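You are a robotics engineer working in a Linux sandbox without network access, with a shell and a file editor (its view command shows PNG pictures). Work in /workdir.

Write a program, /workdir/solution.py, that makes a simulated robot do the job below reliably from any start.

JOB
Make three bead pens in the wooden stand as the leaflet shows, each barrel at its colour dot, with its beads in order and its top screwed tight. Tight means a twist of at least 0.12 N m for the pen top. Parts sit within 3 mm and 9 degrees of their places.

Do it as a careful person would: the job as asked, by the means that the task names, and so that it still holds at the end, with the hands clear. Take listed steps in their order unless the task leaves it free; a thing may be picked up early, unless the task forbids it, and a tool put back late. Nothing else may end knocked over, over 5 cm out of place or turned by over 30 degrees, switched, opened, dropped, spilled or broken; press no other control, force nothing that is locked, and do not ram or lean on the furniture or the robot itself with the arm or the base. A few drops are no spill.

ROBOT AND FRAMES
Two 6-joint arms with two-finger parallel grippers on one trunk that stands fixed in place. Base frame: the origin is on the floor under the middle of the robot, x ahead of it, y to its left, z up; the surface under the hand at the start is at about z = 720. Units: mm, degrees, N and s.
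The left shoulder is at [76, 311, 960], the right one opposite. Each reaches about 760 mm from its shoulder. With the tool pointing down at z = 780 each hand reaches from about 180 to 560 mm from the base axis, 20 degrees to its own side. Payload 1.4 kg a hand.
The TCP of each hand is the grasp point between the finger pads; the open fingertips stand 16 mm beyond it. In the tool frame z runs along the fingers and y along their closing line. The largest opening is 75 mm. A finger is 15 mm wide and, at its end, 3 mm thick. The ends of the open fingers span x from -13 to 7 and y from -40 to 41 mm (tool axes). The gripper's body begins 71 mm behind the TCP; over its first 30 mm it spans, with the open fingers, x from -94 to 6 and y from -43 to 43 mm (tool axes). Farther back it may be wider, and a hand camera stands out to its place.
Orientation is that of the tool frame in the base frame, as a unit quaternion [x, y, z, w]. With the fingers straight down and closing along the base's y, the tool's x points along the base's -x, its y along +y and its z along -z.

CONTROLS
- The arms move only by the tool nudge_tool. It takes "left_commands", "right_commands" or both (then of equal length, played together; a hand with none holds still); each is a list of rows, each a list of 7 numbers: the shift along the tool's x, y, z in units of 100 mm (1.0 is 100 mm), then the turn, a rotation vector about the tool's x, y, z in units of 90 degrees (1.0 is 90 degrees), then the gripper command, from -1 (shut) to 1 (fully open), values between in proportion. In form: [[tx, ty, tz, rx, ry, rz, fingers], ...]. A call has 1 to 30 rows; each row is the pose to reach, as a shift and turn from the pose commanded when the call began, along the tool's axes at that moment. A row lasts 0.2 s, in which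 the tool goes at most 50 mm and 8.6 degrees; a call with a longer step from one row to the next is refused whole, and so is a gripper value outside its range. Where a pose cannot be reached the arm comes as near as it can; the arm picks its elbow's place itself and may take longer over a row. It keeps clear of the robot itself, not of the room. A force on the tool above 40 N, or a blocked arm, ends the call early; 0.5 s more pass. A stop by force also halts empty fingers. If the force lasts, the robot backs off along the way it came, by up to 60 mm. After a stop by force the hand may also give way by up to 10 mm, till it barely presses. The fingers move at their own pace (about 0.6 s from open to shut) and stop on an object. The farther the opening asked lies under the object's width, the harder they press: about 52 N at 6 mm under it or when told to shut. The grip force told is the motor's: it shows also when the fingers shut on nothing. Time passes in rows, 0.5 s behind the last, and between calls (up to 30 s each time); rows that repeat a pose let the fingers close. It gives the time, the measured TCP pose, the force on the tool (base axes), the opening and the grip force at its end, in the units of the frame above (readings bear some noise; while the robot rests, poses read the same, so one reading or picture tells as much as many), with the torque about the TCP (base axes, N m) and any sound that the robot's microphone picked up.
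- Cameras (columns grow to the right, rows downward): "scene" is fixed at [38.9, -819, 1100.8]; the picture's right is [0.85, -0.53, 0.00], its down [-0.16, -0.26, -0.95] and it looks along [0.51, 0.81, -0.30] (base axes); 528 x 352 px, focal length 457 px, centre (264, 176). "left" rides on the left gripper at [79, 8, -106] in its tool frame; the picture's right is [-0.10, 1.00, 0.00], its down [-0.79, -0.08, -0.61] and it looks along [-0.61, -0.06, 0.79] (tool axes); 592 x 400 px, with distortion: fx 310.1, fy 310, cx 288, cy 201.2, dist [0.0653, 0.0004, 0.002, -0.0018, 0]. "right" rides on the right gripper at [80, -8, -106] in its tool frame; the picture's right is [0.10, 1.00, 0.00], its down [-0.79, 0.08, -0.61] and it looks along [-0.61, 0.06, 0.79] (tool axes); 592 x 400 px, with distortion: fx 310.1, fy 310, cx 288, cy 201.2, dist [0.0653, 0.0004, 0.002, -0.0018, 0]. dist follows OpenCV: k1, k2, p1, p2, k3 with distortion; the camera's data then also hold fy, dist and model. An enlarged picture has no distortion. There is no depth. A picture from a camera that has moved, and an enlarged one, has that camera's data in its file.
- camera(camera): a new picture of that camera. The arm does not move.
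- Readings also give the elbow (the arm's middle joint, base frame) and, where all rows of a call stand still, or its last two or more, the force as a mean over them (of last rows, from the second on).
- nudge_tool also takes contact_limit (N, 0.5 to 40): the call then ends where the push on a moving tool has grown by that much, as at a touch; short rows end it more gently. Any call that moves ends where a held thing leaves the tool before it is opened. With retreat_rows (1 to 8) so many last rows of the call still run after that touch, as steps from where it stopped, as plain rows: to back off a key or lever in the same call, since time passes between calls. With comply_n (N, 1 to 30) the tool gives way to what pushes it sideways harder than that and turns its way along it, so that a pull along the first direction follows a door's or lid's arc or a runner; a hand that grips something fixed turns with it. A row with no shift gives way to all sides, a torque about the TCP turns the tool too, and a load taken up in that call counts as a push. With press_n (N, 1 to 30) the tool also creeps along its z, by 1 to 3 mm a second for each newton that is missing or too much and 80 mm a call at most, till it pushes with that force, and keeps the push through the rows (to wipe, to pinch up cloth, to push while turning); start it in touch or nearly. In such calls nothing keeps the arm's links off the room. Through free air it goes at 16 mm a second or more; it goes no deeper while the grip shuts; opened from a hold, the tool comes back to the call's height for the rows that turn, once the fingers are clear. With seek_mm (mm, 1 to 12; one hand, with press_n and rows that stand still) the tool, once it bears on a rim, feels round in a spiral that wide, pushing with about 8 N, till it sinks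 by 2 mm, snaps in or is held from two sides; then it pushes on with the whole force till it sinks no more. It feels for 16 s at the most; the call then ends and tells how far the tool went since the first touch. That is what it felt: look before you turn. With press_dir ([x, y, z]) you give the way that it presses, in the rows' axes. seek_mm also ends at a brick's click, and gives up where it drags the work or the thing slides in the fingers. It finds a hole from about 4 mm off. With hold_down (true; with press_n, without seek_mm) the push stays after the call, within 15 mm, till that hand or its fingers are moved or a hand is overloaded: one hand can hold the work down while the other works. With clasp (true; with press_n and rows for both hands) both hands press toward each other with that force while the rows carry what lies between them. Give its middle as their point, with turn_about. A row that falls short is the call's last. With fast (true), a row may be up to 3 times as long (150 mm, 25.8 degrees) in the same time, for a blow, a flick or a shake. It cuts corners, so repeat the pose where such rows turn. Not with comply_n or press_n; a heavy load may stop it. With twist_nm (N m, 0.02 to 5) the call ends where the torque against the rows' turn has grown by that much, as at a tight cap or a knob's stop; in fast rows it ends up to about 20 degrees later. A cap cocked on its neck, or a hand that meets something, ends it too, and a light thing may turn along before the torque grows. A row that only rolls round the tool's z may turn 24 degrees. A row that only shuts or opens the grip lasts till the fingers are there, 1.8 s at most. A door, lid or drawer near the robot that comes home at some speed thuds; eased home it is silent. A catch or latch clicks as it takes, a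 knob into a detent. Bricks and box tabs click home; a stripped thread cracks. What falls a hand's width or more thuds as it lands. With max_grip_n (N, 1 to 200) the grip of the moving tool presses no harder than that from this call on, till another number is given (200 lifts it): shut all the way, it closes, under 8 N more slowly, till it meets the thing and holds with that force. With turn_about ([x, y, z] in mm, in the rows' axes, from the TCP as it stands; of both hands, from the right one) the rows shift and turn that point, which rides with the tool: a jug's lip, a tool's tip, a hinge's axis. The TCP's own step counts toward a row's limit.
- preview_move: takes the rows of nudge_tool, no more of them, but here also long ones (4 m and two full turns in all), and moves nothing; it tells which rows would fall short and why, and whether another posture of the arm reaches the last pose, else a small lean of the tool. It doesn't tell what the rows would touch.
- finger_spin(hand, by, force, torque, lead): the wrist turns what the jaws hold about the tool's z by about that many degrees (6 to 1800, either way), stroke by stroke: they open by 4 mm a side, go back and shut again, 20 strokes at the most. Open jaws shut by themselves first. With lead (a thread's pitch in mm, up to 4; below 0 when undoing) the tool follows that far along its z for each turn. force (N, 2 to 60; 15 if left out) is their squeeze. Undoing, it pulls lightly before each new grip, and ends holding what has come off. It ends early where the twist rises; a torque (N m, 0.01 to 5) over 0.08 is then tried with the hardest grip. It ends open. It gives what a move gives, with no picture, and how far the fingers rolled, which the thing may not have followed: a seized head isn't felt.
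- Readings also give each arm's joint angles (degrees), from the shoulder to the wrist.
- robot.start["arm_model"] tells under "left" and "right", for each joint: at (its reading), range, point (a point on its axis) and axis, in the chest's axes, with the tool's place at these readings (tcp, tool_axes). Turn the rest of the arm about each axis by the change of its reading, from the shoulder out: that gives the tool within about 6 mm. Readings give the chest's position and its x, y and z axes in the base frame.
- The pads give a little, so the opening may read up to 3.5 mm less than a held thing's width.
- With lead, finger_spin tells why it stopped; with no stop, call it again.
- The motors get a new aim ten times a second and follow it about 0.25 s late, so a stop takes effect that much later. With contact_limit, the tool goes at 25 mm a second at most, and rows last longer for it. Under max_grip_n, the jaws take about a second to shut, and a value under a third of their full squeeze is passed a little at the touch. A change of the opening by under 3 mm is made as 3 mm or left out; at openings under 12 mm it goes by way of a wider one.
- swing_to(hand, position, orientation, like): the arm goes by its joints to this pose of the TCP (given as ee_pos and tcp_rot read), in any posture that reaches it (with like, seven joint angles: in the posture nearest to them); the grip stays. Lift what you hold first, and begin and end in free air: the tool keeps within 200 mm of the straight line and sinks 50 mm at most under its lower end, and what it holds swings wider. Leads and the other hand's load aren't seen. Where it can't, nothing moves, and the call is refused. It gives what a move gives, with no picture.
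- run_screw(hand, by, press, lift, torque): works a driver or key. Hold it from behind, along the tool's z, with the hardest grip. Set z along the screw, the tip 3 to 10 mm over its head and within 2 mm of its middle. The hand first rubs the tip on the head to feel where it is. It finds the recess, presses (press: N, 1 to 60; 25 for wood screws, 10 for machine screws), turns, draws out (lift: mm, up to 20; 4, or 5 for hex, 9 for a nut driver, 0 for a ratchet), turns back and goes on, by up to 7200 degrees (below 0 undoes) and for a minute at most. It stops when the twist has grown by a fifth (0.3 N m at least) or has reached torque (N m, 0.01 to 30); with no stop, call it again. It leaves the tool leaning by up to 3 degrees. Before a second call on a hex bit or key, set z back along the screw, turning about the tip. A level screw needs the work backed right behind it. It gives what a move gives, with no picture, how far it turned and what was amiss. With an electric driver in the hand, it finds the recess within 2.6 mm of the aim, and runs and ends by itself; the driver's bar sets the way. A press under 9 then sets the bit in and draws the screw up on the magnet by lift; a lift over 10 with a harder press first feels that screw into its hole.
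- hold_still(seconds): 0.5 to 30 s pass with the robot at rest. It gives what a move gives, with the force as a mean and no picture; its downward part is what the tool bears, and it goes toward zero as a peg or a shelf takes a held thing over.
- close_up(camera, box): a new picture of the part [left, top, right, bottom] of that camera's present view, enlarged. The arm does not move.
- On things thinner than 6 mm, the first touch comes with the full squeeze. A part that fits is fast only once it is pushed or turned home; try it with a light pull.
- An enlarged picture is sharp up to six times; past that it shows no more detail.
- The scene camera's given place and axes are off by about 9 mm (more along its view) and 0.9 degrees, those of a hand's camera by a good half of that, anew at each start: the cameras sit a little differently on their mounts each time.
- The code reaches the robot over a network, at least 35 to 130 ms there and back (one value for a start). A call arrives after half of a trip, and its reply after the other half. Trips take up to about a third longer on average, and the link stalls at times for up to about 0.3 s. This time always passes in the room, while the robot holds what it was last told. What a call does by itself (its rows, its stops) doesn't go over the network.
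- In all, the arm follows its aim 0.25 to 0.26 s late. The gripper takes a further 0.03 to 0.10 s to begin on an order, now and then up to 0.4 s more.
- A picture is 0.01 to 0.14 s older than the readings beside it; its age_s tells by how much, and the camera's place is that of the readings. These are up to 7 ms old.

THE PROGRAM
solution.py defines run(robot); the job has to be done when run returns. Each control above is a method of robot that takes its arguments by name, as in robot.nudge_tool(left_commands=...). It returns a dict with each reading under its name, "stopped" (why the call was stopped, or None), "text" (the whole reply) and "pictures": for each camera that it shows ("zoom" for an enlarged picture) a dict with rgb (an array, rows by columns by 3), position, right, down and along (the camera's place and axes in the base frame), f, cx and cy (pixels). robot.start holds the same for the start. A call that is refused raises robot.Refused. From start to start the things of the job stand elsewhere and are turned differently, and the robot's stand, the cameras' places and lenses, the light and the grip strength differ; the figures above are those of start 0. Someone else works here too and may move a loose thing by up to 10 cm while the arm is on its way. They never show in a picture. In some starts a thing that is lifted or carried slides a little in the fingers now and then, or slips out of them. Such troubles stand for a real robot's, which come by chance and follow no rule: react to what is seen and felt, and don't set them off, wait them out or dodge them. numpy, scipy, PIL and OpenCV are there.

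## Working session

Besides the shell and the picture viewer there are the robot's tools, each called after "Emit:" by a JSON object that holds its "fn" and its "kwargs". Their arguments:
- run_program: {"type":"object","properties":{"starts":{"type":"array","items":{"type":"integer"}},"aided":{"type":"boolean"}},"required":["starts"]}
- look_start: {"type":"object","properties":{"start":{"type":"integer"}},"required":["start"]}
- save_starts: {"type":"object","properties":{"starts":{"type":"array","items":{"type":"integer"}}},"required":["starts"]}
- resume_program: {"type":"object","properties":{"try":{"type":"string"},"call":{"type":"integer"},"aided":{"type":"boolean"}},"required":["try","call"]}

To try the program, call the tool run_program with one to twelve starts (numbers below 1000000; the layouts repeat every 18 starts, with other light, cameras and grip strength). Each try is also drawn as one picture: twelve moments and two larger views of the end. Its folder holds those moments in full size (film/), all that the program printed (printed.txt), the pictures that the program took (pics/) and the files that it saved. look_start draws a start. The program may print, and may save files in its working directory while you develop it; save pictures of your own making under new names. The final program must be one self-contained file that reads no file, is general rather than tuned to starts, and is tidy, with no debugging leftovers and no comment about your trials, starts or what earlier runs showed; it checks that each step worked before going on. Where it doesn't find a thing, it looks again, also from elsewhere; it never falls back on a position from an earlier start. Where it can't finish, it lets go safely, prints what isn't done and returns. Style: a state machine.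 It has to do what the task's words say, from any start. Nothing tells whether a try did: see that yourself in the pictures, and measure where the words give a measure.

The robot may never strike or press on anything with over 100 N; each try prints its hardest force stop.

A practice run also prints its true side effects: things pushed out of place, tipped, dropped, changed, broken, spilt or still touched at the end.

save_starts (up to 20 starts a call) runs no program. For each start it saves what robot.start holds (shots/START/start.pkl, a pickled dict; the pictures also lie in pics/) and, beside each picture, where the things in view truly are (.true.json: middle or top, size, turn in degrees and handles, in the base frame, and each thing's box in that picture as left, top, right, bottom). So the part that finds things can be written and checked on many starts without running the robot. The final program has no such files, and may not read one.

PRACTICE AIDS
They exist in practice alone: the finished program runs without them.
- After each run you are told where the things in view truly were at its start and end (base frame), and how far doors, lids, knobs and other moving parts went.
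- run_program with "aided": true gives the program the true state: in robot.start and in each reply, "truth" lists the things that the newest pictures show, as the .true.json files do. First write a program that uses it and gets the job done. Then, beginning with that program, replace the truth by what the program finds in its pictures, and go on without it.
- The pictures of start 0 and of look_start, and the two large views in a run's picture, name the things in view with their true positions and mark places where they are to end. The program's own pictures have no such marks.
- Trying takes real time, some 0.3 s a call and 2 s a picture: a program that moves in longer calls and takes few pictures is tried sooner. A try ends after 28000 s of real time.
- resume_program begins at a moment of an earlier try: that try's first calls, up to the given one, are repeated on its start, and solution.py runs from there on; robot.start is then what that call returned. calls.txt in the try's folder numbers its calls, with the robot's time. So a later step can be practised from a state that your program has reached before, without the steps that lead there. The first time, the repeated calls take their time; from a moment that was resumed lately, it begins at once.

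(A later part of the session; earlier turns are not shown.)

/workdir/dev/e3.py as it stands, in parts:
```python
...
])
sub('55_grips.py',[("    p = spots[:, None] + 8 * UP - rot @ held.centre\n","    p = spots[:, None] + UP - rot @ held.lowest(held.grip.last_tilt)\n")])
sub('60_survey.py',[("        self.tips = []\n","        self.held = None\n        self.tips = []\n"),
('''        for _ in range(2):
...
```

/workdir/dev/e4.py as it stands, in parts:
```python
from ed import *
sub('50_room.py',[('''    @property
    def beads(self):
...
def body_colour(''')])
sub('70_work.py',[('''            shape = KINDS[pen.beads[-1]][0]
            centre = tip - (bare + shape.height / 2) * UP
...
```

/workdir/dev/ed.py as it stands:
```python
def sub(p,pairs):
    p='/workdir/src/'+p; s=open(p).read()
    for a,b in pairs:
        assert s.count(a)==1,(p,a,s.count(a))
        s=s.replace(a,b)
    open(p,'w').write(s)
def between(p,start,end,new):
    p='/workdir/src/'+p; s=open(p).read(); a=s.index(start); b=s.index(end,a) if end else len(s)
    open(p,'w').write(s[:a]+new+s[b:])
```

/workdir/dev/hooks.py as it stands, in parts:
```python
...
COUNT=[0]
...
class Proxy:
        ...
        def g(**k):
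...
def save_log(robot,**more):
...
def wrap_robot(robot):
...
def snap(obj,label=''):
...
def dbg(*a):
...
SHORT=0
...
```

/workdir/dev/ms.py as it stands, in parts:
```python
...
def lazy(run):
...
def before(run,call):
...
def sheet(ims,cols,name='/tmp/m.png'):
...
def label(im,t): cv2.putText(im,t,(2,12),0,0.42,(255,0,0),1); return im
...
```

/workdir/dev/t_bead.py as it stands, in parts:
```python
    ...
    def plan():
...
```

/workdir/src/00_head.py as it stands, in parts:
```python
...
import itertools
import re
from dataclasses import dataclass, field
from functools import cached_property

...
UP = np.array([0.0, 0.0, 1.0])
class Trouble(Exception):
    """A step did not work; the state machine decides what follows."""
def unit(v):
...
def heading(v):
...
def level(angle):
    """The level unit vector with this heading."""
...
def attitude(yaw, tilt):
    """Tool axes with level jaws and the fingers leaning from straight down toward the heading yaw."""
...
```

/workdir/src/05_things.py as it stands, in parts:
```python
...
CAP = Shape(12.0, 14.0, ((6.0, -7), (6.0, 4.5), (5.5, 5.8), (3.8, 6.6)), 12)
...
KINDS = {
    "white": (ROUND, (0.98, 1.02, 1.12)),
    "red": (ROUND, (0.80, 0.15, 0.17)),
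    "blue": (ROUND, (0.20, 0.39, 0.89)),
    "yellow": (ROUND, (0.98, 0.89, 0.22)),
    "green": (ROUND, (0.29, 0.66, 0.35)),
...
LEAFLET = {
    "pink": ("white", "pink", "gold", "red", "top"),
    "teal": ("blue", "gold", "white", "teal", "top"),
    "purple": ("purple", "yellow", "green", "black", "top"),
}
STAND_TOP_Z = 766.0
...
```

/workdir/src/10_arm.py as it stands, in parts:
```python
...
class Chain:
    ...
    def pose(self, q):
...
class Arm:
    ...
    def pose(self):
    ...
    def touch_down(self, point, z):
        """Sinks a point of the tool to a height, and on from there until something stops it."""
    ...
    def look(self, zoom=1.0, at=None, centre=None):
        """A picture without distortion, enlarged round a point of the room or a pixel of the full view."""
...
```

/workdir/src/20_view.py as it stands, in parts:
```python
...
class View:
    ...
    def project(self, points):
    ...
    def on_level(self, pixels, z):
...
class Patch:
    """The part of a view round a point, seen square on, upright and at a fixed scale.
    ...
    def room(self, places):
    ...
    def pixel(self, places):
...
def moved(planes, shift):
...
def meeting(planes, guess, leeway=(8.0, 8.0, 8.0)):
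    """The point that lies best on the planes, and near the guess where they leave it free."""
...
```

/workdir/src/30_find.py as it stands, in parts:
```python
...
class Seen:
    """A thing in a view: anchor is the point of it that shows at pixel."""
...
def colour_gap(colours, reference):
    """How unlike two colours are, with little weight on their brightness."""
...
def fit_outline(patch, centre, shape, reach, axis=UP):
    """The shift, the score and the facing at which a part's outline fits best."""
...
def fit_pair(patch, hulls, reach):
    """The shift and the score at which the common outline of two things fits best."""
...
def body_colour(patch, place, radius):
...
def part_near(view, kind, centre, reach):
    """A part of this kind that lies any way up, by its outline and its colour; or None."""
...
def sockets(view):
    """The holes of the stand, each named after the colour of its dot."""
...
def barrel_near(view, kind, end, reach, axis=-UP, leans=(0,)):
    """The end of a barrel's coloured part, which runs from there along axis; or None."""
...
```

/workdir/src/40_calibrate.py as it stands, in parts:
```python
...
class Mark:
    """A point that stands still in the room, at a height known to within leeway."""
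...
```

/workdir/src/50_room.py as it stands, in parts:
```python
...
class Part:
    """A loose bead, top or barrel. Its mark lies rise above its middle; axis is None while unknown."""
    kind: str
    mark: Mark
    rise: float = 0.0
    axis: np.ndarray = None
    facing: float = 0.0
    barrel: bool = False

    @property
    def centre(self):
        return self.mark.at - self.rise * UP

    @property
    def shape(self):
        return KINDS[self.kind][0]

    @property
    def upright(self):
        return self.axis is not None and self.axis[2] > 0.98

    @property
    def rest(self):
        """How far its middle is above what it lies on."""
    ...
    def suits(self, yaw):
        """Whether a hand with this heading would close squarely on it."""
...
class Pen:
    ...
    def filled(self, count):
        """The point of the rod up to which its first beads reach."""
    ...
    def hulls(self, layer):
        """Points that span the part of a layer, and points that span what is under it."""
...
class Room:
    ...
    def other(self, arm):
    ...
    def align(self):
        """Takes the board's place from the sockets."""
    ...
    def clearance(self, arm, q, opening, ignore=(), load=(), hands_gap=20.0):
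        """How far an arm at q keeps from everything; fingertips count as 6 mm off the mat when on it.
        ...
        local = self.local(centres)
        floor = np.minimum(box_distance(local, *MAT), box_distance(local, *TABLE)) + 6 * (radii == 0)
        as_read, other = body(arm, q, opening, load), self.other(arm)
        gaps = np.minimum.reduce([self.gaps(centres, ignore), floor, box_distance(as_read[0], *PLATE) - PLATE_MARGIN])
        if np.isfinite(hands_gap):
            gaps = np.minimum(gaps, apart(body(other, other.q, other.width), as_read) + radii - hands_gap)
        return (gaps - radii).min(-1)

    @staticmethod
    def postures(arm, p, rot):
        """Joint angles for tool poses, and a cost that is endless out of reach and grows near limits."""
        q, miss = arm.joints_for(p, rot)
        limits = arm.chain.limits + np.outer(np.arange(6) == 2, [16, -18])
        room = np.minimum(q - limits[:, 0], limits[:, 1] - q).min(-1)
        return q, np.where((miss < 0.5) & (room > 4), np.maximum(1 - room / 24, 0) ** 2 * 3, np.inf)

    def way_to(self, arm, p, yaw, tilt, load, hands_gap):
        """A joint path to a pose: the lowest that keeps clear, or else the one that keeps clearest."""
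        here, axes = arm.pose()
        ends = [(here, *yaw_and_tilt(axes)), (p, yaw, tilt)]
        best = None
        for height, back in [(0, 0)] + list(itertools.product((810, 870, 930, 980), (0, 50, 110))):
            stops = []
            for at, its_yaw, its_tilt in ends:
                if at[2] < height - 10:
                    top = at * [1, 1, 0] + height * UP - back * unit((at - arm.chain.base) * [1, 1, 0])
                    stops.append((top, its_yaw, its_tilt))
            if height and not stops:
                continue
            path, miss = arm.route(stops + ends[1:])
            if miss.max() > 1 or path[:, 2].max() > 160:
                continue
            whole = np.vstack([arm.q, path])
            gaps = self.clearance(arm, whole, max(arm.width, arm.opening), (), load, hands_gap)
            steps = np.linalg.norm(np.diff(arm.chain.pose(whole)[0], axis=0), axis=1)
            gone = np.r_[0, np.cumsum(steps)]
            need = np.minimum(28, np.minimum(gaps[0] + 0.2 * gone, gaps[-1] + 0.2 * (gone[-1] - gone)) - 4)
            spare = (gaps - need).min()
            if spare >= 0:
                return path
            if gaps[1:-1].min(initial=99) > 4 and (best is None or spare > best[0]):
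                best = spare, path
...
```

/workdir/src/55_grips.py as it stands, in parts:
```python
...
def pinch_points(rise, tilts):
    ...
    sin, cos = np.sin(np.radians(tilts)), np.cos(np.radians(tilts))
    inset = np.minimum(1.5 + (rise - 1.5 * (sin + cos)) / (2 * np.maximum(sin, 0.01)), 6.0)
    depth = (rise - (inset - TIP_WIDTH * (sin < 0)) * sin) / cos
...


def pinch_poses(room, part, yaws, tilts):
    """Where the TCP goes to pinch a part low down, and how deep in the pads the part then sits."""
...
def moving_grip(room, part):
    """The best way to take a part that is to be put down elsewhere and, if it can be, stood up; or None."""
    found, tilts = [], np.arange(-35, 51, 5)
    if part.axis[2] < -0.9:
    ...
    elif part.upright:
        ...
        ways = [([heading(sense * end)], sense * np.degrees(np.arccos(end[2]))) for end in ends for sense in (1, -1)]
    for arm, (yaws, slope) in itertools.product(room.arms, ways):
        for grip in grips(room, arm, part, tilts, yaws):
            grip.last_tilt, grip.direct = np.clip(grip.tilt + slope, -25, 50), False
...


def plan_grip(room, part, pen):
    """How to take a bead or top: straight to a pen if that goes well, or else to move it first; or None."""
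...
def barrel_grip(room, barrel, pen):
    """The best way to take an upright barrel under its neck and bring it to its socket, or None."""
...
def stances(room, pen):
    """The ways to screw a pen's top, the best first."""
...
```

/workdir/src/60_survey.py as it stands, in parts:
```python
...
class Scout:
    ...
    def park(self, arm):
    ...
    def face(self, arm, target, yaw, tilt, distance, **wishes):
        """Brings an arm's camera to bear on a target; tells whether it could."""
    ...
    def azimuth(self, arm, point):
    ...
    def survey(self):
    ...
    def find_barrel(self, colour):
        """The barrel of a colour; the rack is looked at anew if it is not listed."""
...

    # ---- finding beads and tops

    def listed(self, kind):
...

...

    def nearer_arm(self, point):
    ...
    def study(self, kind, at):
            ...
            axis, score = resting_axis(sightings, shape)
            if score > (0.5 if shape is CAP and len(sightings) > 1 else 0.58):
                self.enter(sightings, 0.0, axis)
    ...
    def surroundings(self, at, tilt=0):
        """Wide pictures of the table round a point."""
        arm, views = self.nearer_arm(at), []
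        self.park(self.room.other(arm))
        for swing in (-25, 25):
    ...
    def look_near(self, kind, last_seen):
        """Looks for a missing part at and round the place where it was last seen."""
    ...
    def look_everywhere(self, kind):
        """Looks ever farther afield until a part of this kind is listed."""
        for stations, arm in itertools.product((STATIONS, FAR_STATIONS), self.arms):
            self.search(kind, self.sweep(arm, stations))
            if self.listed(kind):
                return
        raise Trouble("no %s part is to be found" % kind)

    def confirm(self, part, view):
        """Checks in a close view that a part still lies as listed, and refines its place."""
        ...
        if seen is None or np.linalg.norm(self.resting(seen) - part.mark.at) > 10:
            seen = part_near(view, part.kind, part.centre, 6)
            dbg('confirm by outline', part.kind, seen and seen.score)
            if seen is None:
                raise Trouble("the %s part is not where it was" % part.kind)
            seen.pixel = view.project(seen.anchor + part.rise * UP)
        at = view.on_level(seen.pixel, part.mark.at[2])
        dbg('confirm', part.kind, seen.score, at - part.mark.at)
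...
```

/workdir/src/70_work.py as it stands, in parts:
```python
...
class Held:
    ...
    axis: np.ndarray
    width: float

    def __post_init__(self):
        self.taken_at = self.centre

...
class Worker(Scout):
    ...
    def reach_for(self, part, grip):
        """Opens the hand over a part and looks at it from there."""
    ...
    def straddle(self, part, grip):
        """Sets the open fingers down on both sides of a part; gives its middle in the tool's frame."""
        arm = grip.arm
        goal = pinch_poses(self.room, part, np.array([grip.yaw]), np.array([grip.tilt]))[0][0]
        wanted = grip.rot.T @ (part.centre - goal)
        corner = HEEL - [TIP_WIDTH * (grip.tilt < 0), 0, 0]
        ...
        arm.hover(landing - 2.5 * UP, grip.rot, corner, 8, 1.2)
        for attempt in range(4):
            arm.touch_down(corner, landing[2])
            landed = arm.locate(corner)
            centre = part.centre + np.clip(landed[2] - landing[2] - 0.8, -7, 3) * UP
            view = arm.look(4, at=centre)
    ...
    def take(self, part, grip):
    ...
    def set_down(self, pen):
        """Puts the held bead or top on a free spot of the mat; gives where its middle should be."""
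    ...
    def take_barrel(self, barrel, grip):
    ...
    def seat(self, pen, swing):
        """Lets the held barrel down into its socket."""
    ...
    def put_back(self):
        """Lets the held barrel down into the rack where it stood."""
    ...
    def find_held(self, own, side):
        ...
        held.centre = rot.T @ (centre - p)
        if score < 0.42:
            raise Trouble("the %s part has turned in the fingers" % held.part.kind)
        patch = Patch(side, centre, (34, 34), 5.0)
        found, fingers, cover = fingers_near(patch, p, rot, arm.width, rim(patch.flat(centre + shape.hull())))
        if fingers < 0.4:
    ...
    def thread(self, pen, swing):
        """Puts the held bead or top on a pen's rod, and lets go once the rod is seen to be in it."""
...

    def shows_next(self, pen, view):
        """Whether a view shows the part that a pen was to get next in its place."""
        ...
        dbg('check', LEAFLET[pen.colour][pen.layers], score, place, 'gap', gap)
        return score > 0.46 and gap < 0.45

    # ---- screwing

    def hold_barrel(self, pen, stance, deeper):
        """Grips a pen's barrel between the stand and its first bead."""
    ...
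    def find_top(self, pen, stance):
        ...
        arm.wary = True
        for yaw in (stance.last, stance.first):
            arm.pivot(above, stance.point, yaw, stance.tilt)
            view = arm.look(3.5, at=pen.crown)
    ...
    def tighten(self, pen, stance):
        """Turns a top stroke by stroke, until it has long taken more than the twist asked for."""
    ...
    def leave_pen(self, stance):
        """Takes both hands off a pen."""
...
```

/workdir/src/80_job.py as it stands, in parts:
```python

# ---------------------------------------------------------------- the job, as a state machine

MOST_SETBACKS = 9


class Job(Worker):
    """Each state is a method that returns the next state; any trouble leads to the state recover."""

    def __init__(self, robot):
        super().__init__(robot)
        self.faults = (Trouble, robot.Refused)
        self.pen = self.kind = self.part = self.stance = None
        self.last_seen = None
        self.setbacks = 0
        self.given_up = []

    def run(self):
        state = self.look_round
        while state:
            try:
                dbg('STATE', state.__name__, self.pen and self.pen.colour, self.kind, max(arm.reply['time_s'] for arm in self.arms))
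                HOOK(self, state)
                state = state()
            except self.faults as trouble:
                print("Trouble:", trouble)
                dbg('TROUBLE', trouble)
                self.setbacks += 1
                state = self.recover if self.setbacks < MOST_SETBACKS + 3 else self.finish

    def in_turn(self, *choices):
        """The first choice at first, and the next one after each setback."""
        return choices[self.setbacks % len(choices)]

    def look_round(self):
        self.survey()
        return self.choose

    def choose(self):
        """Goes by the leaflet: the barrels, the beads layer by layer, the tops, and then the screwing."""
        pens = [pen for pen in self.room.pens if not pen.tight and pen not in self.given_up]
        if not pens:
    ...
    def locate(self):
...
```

View /tmp/m.png

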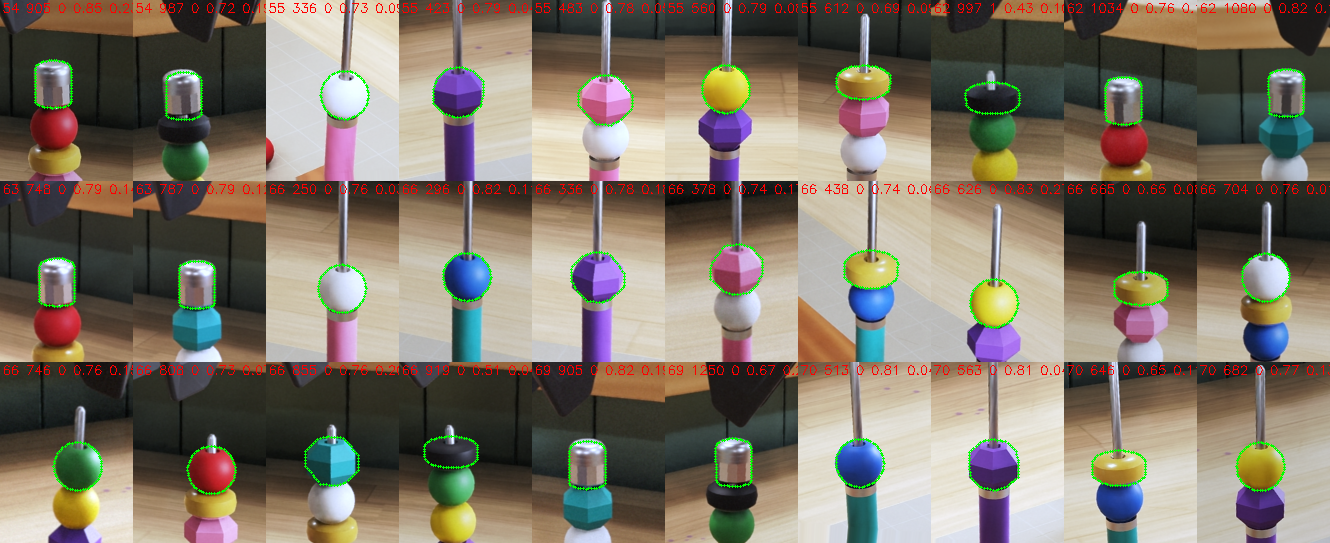

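```bash
cd /workdir/dev; python3 - <<'E'
from ed import *
sub('70_work.py',[("return score > 0.46 and gap < 0.45","return score > 0.38 and gap < 0.45")])
E
python3 ev.py; python3 ev2.py 2.4 | cut -c1-100 | head -8;  grep -E "confirm|TROUBLE|axis|study" ../runs/038_start65/dbg.txt | tail -14 | cut -c1-150; grep -E "TROUBLE|study" ../runs/038_start55/dbg.txt | tail -32 | cut -c1-110;  grep -E "TROUBLE" ../runs/038_start{57,67}/dbg.txt | grep reach | cut -c1-100
```

```text
683 532
Counter({'the rod of the purple pen is not to be seen': 5, 'the rod of the pink pen is not to be see
138
[[-1.1 -1.  -0.6  0.2  1.   1.3  1.4]
 [-1.5 -1.1 -0.7 -0.   0.6  1.   1.2]
 [-1.6 -1.3 -0.7 -0.   0.5  0.7  0.8]]
res [-2.2 -0.7 -0.4 -0.   0.5  1.5  9.9]
T 66 976 2 top the top part has tur []
 647 study pink [ 312.9 -100.8  733. ] 0.42
 650 study pink [ 314. -100.  733.] 0.57
 653 study pink [ 313.  -101.1  733. ] 0.39
 653   axis [-0.67, 0.39, 0.63] 0.78 0.40 [0.5 0.5]
 658 confirm by outline pink None
 658 TROUBLE the pink part is not where it was
 662 study pink [ 312.9 -100.2  733. ] 0.43
 665 study pink [ 313.7 -100.1  733. ] 0.58
 668 study pink [ 312.7 -100.8  733. ] 0.40
 668   axis [-0.67, 0.39, 0.63] 0.76 0.40 [0.5 0.5]
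 673 confirm by outline pink None
 673 TROUBLE the pink part is not where it was
 677 confirm gold 0.67 [ 0.3 -0.8  0. ]
 781 TROUBLE the rod of the teal pen is not to be seen
2607 study white [ 501.4 -291.6  733. ] None
2611 study white [498.3 -79.4 733. ] None
2614 study white [498.3 -79.4 733. ] None
2642 study white [ 414.3 -292.   733. ] None
2645 study white [ 414.3 -292.   733. ] None
2648 study white [ 414.9 -264.3  733. ] None
2651 study white [ 414.9 -264.3  733. ] None
2654 study white [ 413.7 -238.2  733. ] None
2657 study white [ 413.7 -238.2  733. ] None
2660 study white [ 499.3 -272.1  733. ] None
2664 study white [ 499.3 -272.1  733. ] None
2699 study white [540.1 -64.6 727. ] 0.63
2702 study white [538.9 -70.2 727. ] 0.58
2705 study white [539.1 -75.  727. ] 0.62
2708 study white [ 352.2 -388.7  733. ] None
2711 study white [ 352.2 -388.7  733. ] None
2714 study white [ 497.  -407.7  733. ] None
2717 study white [ 497.  -407.7  733. ] None
2720 study white [ 417.8 -240.5  733. ] 0.35
2723 study white [ 418.9 -233.9  733. ] None
2726 study white [ 418.9 -233.9  733. ] 0.37
2730 study white [ 419.9 -238.9  733. ] 0.36
2763 study white [539.3 -71.6 727. ] 0.61
2766 study white [539.1 -69.  727. ] 0.58
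2769 study white [539.  -75.7 727. ] 0.47
2773 study white [ 194.3 -595.4  727. ] None
2776 study white [ 194.3 -595.4  727. ] None
2780 study white [370.1 179.7 733. ] None
2783 study white [370.1 179.7 733. ] None
2787 study white [ 414.6 -265.4  733. ] None
2790 study white [ 414.6 -265.4  733. ] None
2790 TROUBLE no white part is to be found
../runs/038_start57/dbg.txt: 285 TROUBLE the blue part is out of reach
../runs/038_start57/dbg.txt: 295 TROUBLE the blue part is out of reach
../runs/038_start57/dbg.txt: 304 TROUBLE the blue part is out of reach
../runs/038_start57/dbg.txt: 313 TROUBLE the blue part is out of reach
../runs/038_start57/dbg.txt: 322 TROUBLE the blue part is out of reach
../runs/038_start57/dbg.txt: 331 TROUBLE the blue part is out of reach
../runs/038_start57/dbg.txt: 340 TROUBLE the blue part is out of reach
../runs/038_start57/dbg.txt: 349 TROUBLE the blue part is out of reach
../runs/038_start57/dbg.txt: 358 TROUBLE the blue part is out of reach
../runs/038_start67/dbg.txt: 549 TROUBLE the purple part is out of reach
../runs/038_start67/dbg.txt: 552 TROUBLE the purple part is out of reach
../runs/038_start67/dbg.txt: 555 TROUBLE the purple part is out of reach
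../runs/038_start67/dbg.txt: 558 TROUBLE the purple part is out of reach
../runs/038_start67/dbg.txt: 561 TROUBLE the purple part is out of reach
../runs/038_start67/dbg.txt: 564 TROUBLE the purple part is out of reach
../runs/038_start67/dbg.txt: 567 TROUBLE the purple part is out of reach
../runs/038_start67/dbg.txt: 570 TROUBLE the purple part is out of reach
```

```bash
cd /workdir/dev; python3 ev2.py 2.4 | grep "^T" | grep -v -E "^T (69|70)" | cut -c1-330; python3 - <<'E'
from pairs import *
ims=[]
for run,ns in (('038_start65',(653,658)),('038_start55',(2699,2702,2705,2763))):
    L,V,view=lazy(run)
    for n in ns: ims.append(label(cv2.resize(view(n).rgb[::-1,::-1],None,fx=0.75,fy=0.75,interpolation=cv2.INTER_AREA),'%s %d'%(run[-2:],n)))
    if run.endswith('55'): print([t for e in L['calls'] if e['n']==2699 for t in e['truth'] if 'bead' in t['name'] and t['centre'][0]>520])
sheet(ims,3)
E
grep -E "axis" ../runs/038_start55/dbg.txt | tail -3
```

```text
T 66 976 2 top the top part has tur []
T 66 1014 0 top the rod of the pink  ['  held own 0.52 fingers 0.89 [-1.7 -0.5] arc 1.02 [-2.1  1.6', '  bead below 0.40 [-3.8 -1. ]', '  rod right 0.83 0.00 []', '  bead below 0.43 [ 0.6 -7.5]', '  rod left None 0.00 None', '  measure [-1.8  0.8 -0.4] hold [ 1.6  0.6 -1.8] tip [-4.5  ']
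T 66 1154 0 top the rod of the pink  ['  held own 0.54 fingers 0.78 [-0.2 -3.8] arc 2.56 [ 2.2 -1.2', '  bead below 0.25 [-0.3 -5.2]', '  rod right 0.85 0.00 []', '  bead below 0.45 [ 1.9 -7.5]', '  rod left None 0.00 None', '  measure [-0.3 -0.4 -3.5] hold [-1.1  0.2  2.4] tip [-3.3 -']
[{'name': 'round bead', 'centre': [557.0, -71.0, 727.0], 'size': [16.0, 16.0, 14.0], 'yaw': 55.0, 'tilt': 76, 'foot_top_z': [715.0, 739.0]}]
2705   axis [0.46, -0.8, 0.37] 0.53 0.07 [0.5 0.5]
2730   axis [0.0, 0.0, 1.0] 0.28 0.26 [0.3 0.3]
2769   axis [0.32, -0.87, 0.37] 0.53 0.06 [0.5 0.5]
```

View /tmp/m.png

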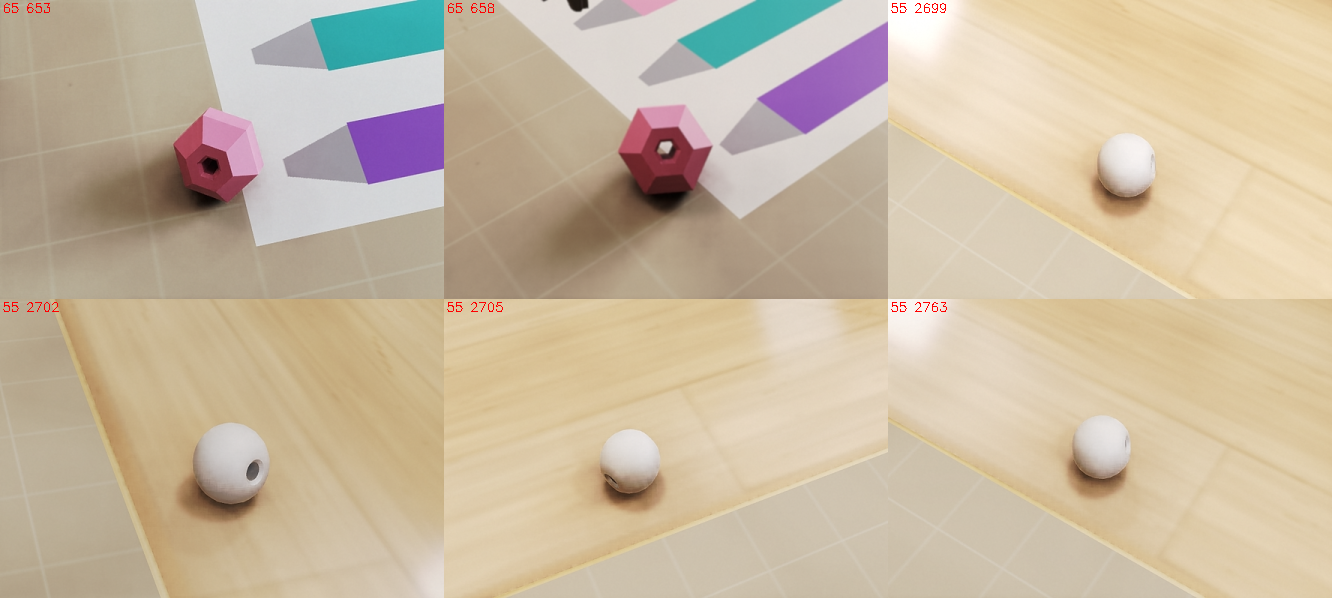

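```bash
cd /workdir/dev; cat > e5.py <<'E'
from ed import *
sub('60_survey.py',[("if score > (0.5 if shape is CAP and len(sightings) > 1 else 0.58):","if score > (0.47 if len(sightings) > 1 else 0.58):"),
('''            seen = part_near(view, part.kind, part.centre, 6)
            dbg('confirm by outline', part.kind, seen and seen.score)
            if seen is None:
                raise Trouble("the %s part is not where it was" % part.kind)
            seen.pixel = view.project(seen.anchor + part.rise * UP)
''','''            patch = Patch(view, part.centre, (22, 22))
            shift, score, _ = fit_outline(patch, part.centre, part.shape, 7, part.axis)
            gap = colour_gap(body_colour(patch, shift, 0.4 * part.shape.width), KINDS[part.kind][1])
            dbg('confirm by outline', part.kind, score, gap)
            if score < 0.36 or gap > 0.6:
                raise Trouble("the %s part is not where it was" % part.kind)
            at = view.on_level(patch.pixel(shift), part.centre[2]) + part.rise * UP
            seen = Seen(part.kind, view, view.project(at), at, score)
'''),
('''    # ---- finding beads and tops
''','''    def find_pens(self):
        """Looks whether the stand has been moved, and if so notes where its sockets are now."""
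        views = self.surroundings(self.room.origin + STAND_TOP_Z * UP, 30)
        for pen in self.room.pens:
            if pen.seated:
                anchor, seen = pen.neck, [barrel_near(view, pen.colour, pen.neck, 40) for view in views]
            else:
                anchor = pen.socket.at
                seen = [one for view in views for one in sockets(view) if one.kind == pen.colour + " socket"]
            planes = [plane for one in seen if one for plane in one.view.planes(one.pixel)]
            if len(planes) > 2:
                shift = (meeting(planes, anchor, (50, 50, 2)) - anchor) * [1, 1, 0]
                dbg('pen moved', pen.colour, shift)
                if np.linalg.norm(shift) > 5:
                    pen.socket = Mark(pen.socket.at + shift, pen.socket.leeway)
        self.room.align()

    # ---- finding beads and tops
''')])
sub('55_grips.py',[("found, tilts = [], np.arange(-35, 51, 5)","found, tilts = [], np.arange(-50, 51, 5)")])
E
python3 e5.py; python3 - <<'E'
from pairs import *
S.dbg=print
for run,n,kind,c in (('038_start57',285,'blue',None),('038_start67',549,'purple',None)):
    j=before(run,n); print([l.strip()[:90] for l in open('/workdir/runs/%s/dbg.txt'%run) if n-12<int(l.split()[0])<=n and ('study' in l or 'axis' in l)])
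    for at,ax in (((163,-226,727),S.UP),((165,84,727),S.UP),((180,-226,727),S.UP),((163,-226,727),S.level(30.)),((165,84,727),S.level(100.)),((195,0,727),S.level(60.))):
        part=S.Part(kind,S.Mark(np.array(at,float),1),0,ax); g=S.plan_grip(j.room,part,j.room.pens[0]); print(at,ax,g and (g.arm.side,g.yaw,g.tilt,g.last_tilt,round(g.cost,1)))
L,V,view=lazy('038_start65'); j=before('038_start65',658); v=view(658); 
P=S.Patch(v,np.array([312.9,-100.5,733]),(22,22)); sh,s,_=S.fit_outline(P,P.point,S.FACETED,7,S.unit(np.array([-0.67, 0.39, 0.63]))); print(s,S.colour_gap(S.body_colour(P,sh,6.4),S.KINDS['pink'][1]))
E
```

```text
[]
(163, -226, 727) [0. 0. 1.] ('right', np.float64(5.718073433900116), np.int64(-35), np.float64(-25.0), np.float64(39.0))
(165, 84, 727) [0. 0. 1.] ('left', np.float64(5.948138066007772), np.int64(-25), np.float64(-25.0), np.float64(34.6))
(180, -226, 727) [0. 0. 1.] ('right', np.float64(1.6780611526884108), np.int64(-30), np.float64(-25.0), np.float64(39.3))
(163, -226, 727) [0.9 0.5 0. ] None
(165, 84, 727) [-0.2  1.   0. ] None
(195, 0, 727) [0.5 0.9 0. ] None
['549 study upright purple purple 0.76']
(163, -226, 727) [0. 0. 1.] None
(165, 84, 727) [0. 0. 1.] None
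(180, -226, 727) [0. 0. 1.] ('right', np.float64(23.0), np.int64(-30), np.float64(-25.0), np.float64(30.6))
(163, -226, 727) [0.9 0.5 0. ] None
(165, 84, 727) [-0.2  1.   0. ] None
(195, 0, 727) [0.5 0.9 0. ] ('left', np.float64(59.99999999999999), np.int64(-35), np.float64(50.0), np.float64(44.1))
0.742494 0.32795846387048805
```

```bash
cd /workdir/dev; python3 - <<'E'
from pairs import *
j=before('038_start67',549); room=j.room; print(j.arms[0].chain.limits.tolist())
for at in ((165,84,727),(163,-226,727),(150,0,727)):
  part=S.Part('blue',S.Mark(np.array(at,float),1),0,S.UP)
  for arm in j.arms:
    az=S.heading(part.centre-arm.chain.base); yaws,tilts=(g.ravel() for g in np.meshgrid(az+np.arange(-180,180,10),np.arange(-60,71,5)))
    p,depth=S.pinch_poses(room,part,yaws,tilts); q,cost=room.postures(arm,np.array([p,p+45*S.UP]),S.attitude(yaws,tilts)); ok=np.isfinite(cost.mean(0))
    if not ok.any(): print(at,arm.side,'no ik'); continue
    gaps=room.clearance(arm,q[:,ok],26,[part],hands_gap=-np.inf); k=np.argsort(-gaps.min(0))[:4]
    print(at,arm.side,'az %.0f'%az,ok.sum(),[(int(yaws[ok][i]-az),int(tilts[ok][i]),gaps[:,i].round(0).tolist(),round(depth[ok][i],1)) for i in k])
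E
```

```text
[[-148.0, 173.0], [-88.0, 118.0], [2.0, 175.0], [-88.0, 88.0], [2.0, 178.0], [-118.0, 118.0]]
(165, 84, 727) left az -64 449 [(70, -30, [5.0, 0.0], np.float64(5.2)), (60, -30, [0.0, 0.0], np.float64(5.2)), (60, -25, [5.0, -0.0], np.float64(5.4)), (70, -25, [5.0, -2.0], np.float64(5.4))]
(165, 84, 727) right az 75 484 [(-70, -30, [5.0, 2.0], np.float64(5.2)), (-70, -25, [3.0, 1.0], np.float64(5.4)), (-70, -35, [-1.0, 2.0], np.float64(5.0)), (-80, -30, [4.0, -1.0], np.float64(5.2))]
(163, -226, 727) left az -79 261 [(100, -30, [5.0, -4.0], np.float64(5.2)), (110, -40, [-5.0, -3.0], np.float64(4.9)), (110, -35, [4.0, -6.0], np.float64(5.0)), (100, -25, [5.0, -7.0], np.float64(5.4))]
(163, -226, 727) right az 36 215 [(-30, -35, [4.0, -0.0], np.float64(5.0)), (-30, -30, [7.0, -3.0], np.float64(5.2)), (-20, -35, [4.0, -4.0], np.float64(5.0)), (-40, -35, [-1.0, -4.0], np.float64(5.0))]
(150, 0, 727) left az -73 490 [(70, -40, [-6.0, -4.0], np.float64(4.9)), (80, -40, [-6.0, -6.0], np.float64(4.9)), (70, -35, [4.0, -7.0], np.float64(5.0)), (90, -40, [-6.0, -8.0], np.float64(4.9))]
(150, 0, 727) right az 73 488 [(-70, -40, [-5.0, -6.0], np.float64(4.9)), (-60, -40, [-5.0, -7.0], np.float64(4.9)), (-80, -40, [-5.0, -9.0], np.float64(4.9)), (-70, -35, [4.0, -9.0], np.float64(5.0))]
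```

```bash
cd /workdir/dev; cat > e6.py <<'E'
from ed import *
sub('55_grips.py',[("np.maximum(sin, 0.01)), 6.0)","np.maximum(sin, 0.01)), 5.2)"),
('''    for arm, (yaws, slope) in itertools.product(room.arms, ways):
''','''    for arm, (yaws, slope) in itertools.product(room.arms, ways + [(None, 360.0)] * (not part.upright)):
''')])
sub('00_head.py',[("import re\n","import re\nfrom collections import Counter\n")])
sub('60_survey.py',[('''        arm, views = self.nearer_arm(at), []
''','''        arm, views = self.room.other(self.held.arm) if self.held else self.nearer_arm(at), []
''')])
between('70_work.py','    def shows_next(','    # ---- screwing','''    @staticmethod
    def shows_layer(view, pen, layer):
        """Whether a view shows the part of a layer in its place; the barrel is layer -1."""
        if layer < 0:
            return barrel_near(view, pen.colour, pen.neck, 11) is not None
        shape, colour = KINDS[LEAFLET[pen.colour][layer]]
        patch = Patch(view, pen.middle(layer), (24, 36), 5.0)
        place, _ = fit_pair(patch, pen.hulls(layer), 11)
        shift, score, _ = fit_outline(patch, patch.room(place), shape, 1.5)
        gap = colour_gap(body_colour(patch, place + shift, 0.4 * shape.width), colour)
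        dbg('check', LEAFLET[pen.colour][layer], score, place, 'gap', gap)
        return score > 0.38 and gap < 0.45

    def has_layer(self, pen, layer, watcher=None):
        """Looks for the part of a layer on its pen: with a camera that is watching, and then from elsewhere."""
        middle = pen.filled(max(layer, 0))
        if watcher and self.shows_layer(watcher.look(3.5, at=middle), pen, layer):
            return True
        for swing, arm in itertools.product((-40, 10), self.arms):
            self.park(self.room.other(arm))
            if self.face(arm, middle, self.azimuth(arm, middle) + swing * arm.sign, 45, 220, ignore=[pen]):
                if self.shows_layer(arm.look(3.5, at=middle), pen, layer):
                    return True
        return False

''')
sub('70_work.py',[('''        for yaw in (stance.last, stance.first):
''','''        for yaw in np.linspace(stance.last, stance.first, 3):
'''),
('''            if score < 0.42:
                raise Trouble("the top of the %s pen is not to be seen" % pen.colour)
            planes += view.planes(patch.pixel(shift))
''','''            if score > 0.48:
                planes += view.planes(patch.pixel(shift))
        if len(planes) < 4:
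            raise Trouble("the top of the %s pen is not to be seen" % pen.colour)
'''),
('''        arm = grip.arm
        self.room.tried.append(grip)
''','''        arm = grip.arm
'''),
('''        for attempt in range(4):
            arm.touch_down(corner, landing[2])
            landed = arm.locate(corner)
''','''        landed = landing
        for attempt in range(4):
            arm.touch_down(corner, min(landing[2], landed[2]))
            landed = arm.locate(corner)
'''),
("    width: float\n\n    def __post","    width: float\n    tries: int = 0\n\n    def __post"),
])
sub('50_room.py',[('''    @property
    def neck(self):''','''    @property
    def due(self):
        """What it needs next: its barrel, a kind of part, or None for the screwing."""
        return ("barrel", *LEAFLET[self.colour], None)[self.seated + self.layers]

    @property
    def neck(self):''')])
open('/workdir/src/80_job.py','w').write('''
# ---------------------------------------------------------------- the job, as a state machine

MOST_SETBACKS = 10


class Job(Worker):
    """Each state is a method that returns the next state; any trouble leads to the state recover."""

    def __init__(self, robot):
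        super().__init__(robot)
        self.faults = (Trouble, robot.Refused)
        self.pen = self.kind = self.part = self.stance = None
        self.last_seen = self.failed = None
        self.tally = Counter()
        self.given_up = []

    def run(self):
        state = self.look_round
        while state:
            try:
                dbg('STATE', state.__name__, self.pen and self.pen.colour, self.kind, max(arm.reply['time_s'] for arm in self.arms))
                HOOK(self, state)
                state = state()
            except self.faults as trouble:
                print("Trouble:", trouble)
                dbg('TROUBLE', trouble)
                self.failed = state.__name__
                self.tally[self.pen, self.kind] += 1
                state = self.recover if self.setbacks < MOST_SETBACKS + 4 else self.finish

    @property
    def setbacks(self):
        """How often the present step has been held up."""
        return self.tally[self.pen, self.kind]

    def in_turn(self, *choices):
        """The first choice at first, and the next one after each setback."""
        return choices[self.setbacks % len(choices)]

    def look_round(self):
        self.survey()
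        return self.choose

    def choose(self):
        """Goes by the leaflet: the barrels, the beads layer by layer, the tops, and then the screwing."""
        pens = [pen for pen in self.room.pens if not pen.tight and pen not in self.given_up]
        if not pens:
            return self.finish
        self.pen = min(pens, key=lambda pen: pen.seated + pen.layers)
        self.kind = self.pen.due
        if self.setbacks >= MOST_SETBACKS:
            return self.give_up
        if self.kind is None:
            return self.screw
        if self.kind == "barrel":
            return self.fetch_barrel
        return self.fetch if self.listed(self.kind) else self.search_table

    def search_table(self):
        """Looks all over the table for a part of the kind that is due."""
        if not self.look_everywhere(self.kind):
            self.tally[self.pen, self.kind] += 3
            raise Trouble("no %s part is to be found" % self.kind)
        return self.fetch

    def look_again(self):
        """Finds out what has become of a bead or top that is no longer where it was listed."""
        self.room.parts = [part for part in self.room.parts if part is not self.part]
        self.look_near(self.kind, self.last_seen)
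        return self.choose

    def fetch_barrel(self):
        self.part = self.find_barrel(self.pen.colour)
        grip = barrel_grip(self.room, self.part, self.pen)
        if not grip:
            raise Trouble("the %s barrel is out of reach" % self.pen.colour)
        self.park(self.room.other(grip.arm))
        self.take_barrel(self.part, grip)
        return self.place

    def fetch(self):
        """Takes the handiest part of the kind that is due; one that lies badly is first moved."""
        plans = [(plan_grip(self.room, part, self.pen), part) for part in self.listed(self.kind)]
        grip, self.part = min(plans, key=lambda plan: plan[0].cost if plan[0] else np.inf)
        self.last_seen = self.part.centre
        for again in (False, True):
            if grip is None:
                raise Trouble("the %s part is out of reach" % self.kind)
            dbg('grip', self.kind, grip.direct, grip.arm.side, self.part.centre, grip.yaw, grip.tilt, grip.last_tilt, grip.cost)
            self.room.tried.append(grip)
            self.park(self.room.other(grip.arm))
            self.confirm(self.part, self.reach_for(self.part, grip))
            if again or self.part.suits(grip.yaw):
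                break
            self.room.tried.pop()
            grip = plan_grip(self.room, self.part, self.pen)
        self.take(self.part, grip)
        return self.place if grip.direct else self.move

    def move(self):
        """Puts the held part down where it can be taken better."""
        self.last_seen = self.set_down(self.pen)
        self.tally[self.pen, self.kind] += 1
        return self.look_again

    def place(self):
        self.last_seen = self.pen.socket.at
        self.held.tries += 1
        if self.kind == "barrel":
            self.seat(self.pen, self.in_turn(105, 75, 125, 55))
        else:
            self.thread(self.pen, self.in_turn(58, 58, 70, 48))
        return self.check

    def check(self):
        """Looks whether the part has come to its place."""
        pen = self.pen
        if not self.has_layer(pen, pen.layers if pen.seated else -1, self.watcher):
            raise Trouble("the %s part is not on the %s pen" % (self.kind, pen.colour))
        pen.layers += pen.seated
        pen.seated = True
        return self.choose

    def screw(self):
        choices = stances(self.room, self.pen)
        if not choices:
            raise Trouble("the hands cannot both reach the %s pen" % self.pen.colour)
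        stance = choices[min(self.setbacks // 2 * 3, len(choices) - 1)]
        dbg('stance', stance.holder.side, stance.yaw, stance.tilt, stance.first, stance.last)
        self.park(stance.turner)
        self.stance = stance
        self.hold_barrel(self.pen, stance, self.in_turn(2.0, 5.0, 0.0))
        self.tighten(self.pen, stance)
        return self.leave

    def leave(self):
        stance, self.stance = self.stance, None
        self.leave_pen(stance)
        if self.pen.tight and not self.has_layer(self.pen, 4):
            self.pen.tight = False
            raise Trouble("the %s pen does not stand complete" % self.pen.colour)
        return self.choose if self.pen.tight else self.inspect

    def recover(self):
        """Takes the hands away from the work, and decides how to go on."""
        if self.pen is None:
            return self.look_round
        if self.stance:
            return self.leave
        if self.held:
            self.held.arm.shift(25 * UP, pace=5)
            if self.held.lost:
                self.last_seen, self.held = self.held.arm.pose()[0], None
        if self.failed in ("check", "leave") or (self.failed == "place" and self.setbacks > 1):
            return self.inspect
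        return self.resume

    def inspect(self):
        """Looks whether the stand has been moved, or the pen has lost its last part."""
        self.find_pens()
        if self.pen.layers and not self.has_layer(self.pen, self.pen.layers - 1):
            self.pen.layers -= 1
            self.pen.tight, self.pen.turned = False, 0.0
        return self.resume

    def resume(self):
        """Tries the step again, with a new grip if the old one is in doubt."""
        held = self.held
        if not held:
            return self.look_again if self.kind in KINDS and self.failed != "search_table" else self.choose
        if self.setbacks >= MOST_SETBACKS:
            return self.give_up
        sound = held.grip.direct and held.tries < 2 and not held.shifted and self.kind == self.pen.due
        return self.place if held.part.barrel or sound else self.move

    def give_up(self):
        """Leaves a pen unfinished, with nothing in the hands, and goes on with the others."""
        if self.held and self.held.part.barrel:
            self.put_back()
        elif self.held:
            self.set_down(self.pen)
        self.given_up.append(self.pen)
        return self.choose

    def finish(self):
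        for arm in self.arms:
            try:
                self.park(arm)
            except self.faults:
                print("The %s hand could not be taken home." % arm.side)
        done = [pen.colour for pen in self.room.pens if pen.tight]
        for colour in LEAFLET:
            if colour not in done:
                print("Not done: the %s pen." % colour)


def run(robot):
    Job(robot).run()
''')
sub('60_survey.py',[('''        """Looks ever farther afield until a part of this kind is listed."""''','''        """Looks ever farther afield until a part of this kind is listed; tells whether it is."""'''),
('''            if self.listed(kind):
                return
        raise Trouble("no %s part is to be found" % kind)
''','''            if self.listed(kind):
                return True
        return False
''')])
E
python3 e6.py; cat > r3.py <<'E'

class Abort(Exception): pass
TROUBLES=[0]; SHORT=0; LIMIT=10
def HOOK(job,state):
    n=state.__name__
    if n=='choose': snap(job); save_log(job.arms[0].robot)
    if n=='recover': TROUBLES[0]+=1
    if TROUBLES[0]>LIMIT or COUNT[0]>2200: raise Abort('too many troubles')
def run(robot):
    robot=wrap_robot(robot)
    try: Job(robot).run()
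    except Abort as e: print('ABORT',e)
    finally: save_log(robot)
E
cd ..; ./b.sh dev/hooks.py dev/r3.py; cat dev/lint.py | head -30; python3 dev/lint.py
```

```text
import ast,builtins,sys,symtable
src=open(sys.argv[1] if len(sys.argv)>1 else '/workdir/solution.py').read(); t=ast.parse(src)
top=symtable.symtable(src,'s','exec'); g={s.get_name() for s in top.get_symbols() if s.is_assigned() or s.is_imported() or s.is_namespace()}
def walk(tb):
    for s in tb.get_symbols():
        if s.is_global() and s.get_name() not in g and not hasattr(builtins,s.get_name()): print('undefined',tb.get_name(),s.get_name())
    for c in tb.get_children(): walk(c)
walk(top)
used={n.id for n in ast.walk(t) if isinstance(n,ast.Name) and isinstance(n.ctx,ast.Load)}|{n.attr for n in ast.walk(t) if isinstance(n,ast.Attribute) and isinstance(n.ctx,ast.Load)}
print('unused',[n for n in g if n not in used],[n.name for n in ast.walk(t) if isinstance(n,ast.FunctionDef) and n.name not in used and not n.name.startswith('__')])
print('attrs never read',sorted({n.attr for n in ast.walk(t) if isinstance(n,ast.Attribute) and isinstance(n.ctx,ast.Store)}-used))
for f in ast.walk(t):
    if isinstance(f,ast.FunctionDef):
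        st={n.id for n in ast.walk(f) if isinstance(n,ast.Name) and isinstance(n.ctx,ast.Store)}|{a.arg for a in f.args.args}
        ld={n.id for n in ast.walk(f) if isinstance(n,ast.Name) and isinstance(n.ctx,ast.Load)}
        u=[x for x in st-ld if x not in('_','self','s')]
        if u: print('local unused',f.name,u)
unused ['tell', 'ARMS', 'time', 'show', 'DBG', 'io'] ['show', 'tell', 'persistent_id', 'persistent_load']
attrs never read []
local unused save_log ['robot']
local unused STATE ['v']
local unused HOOK ['job', 'state']
```

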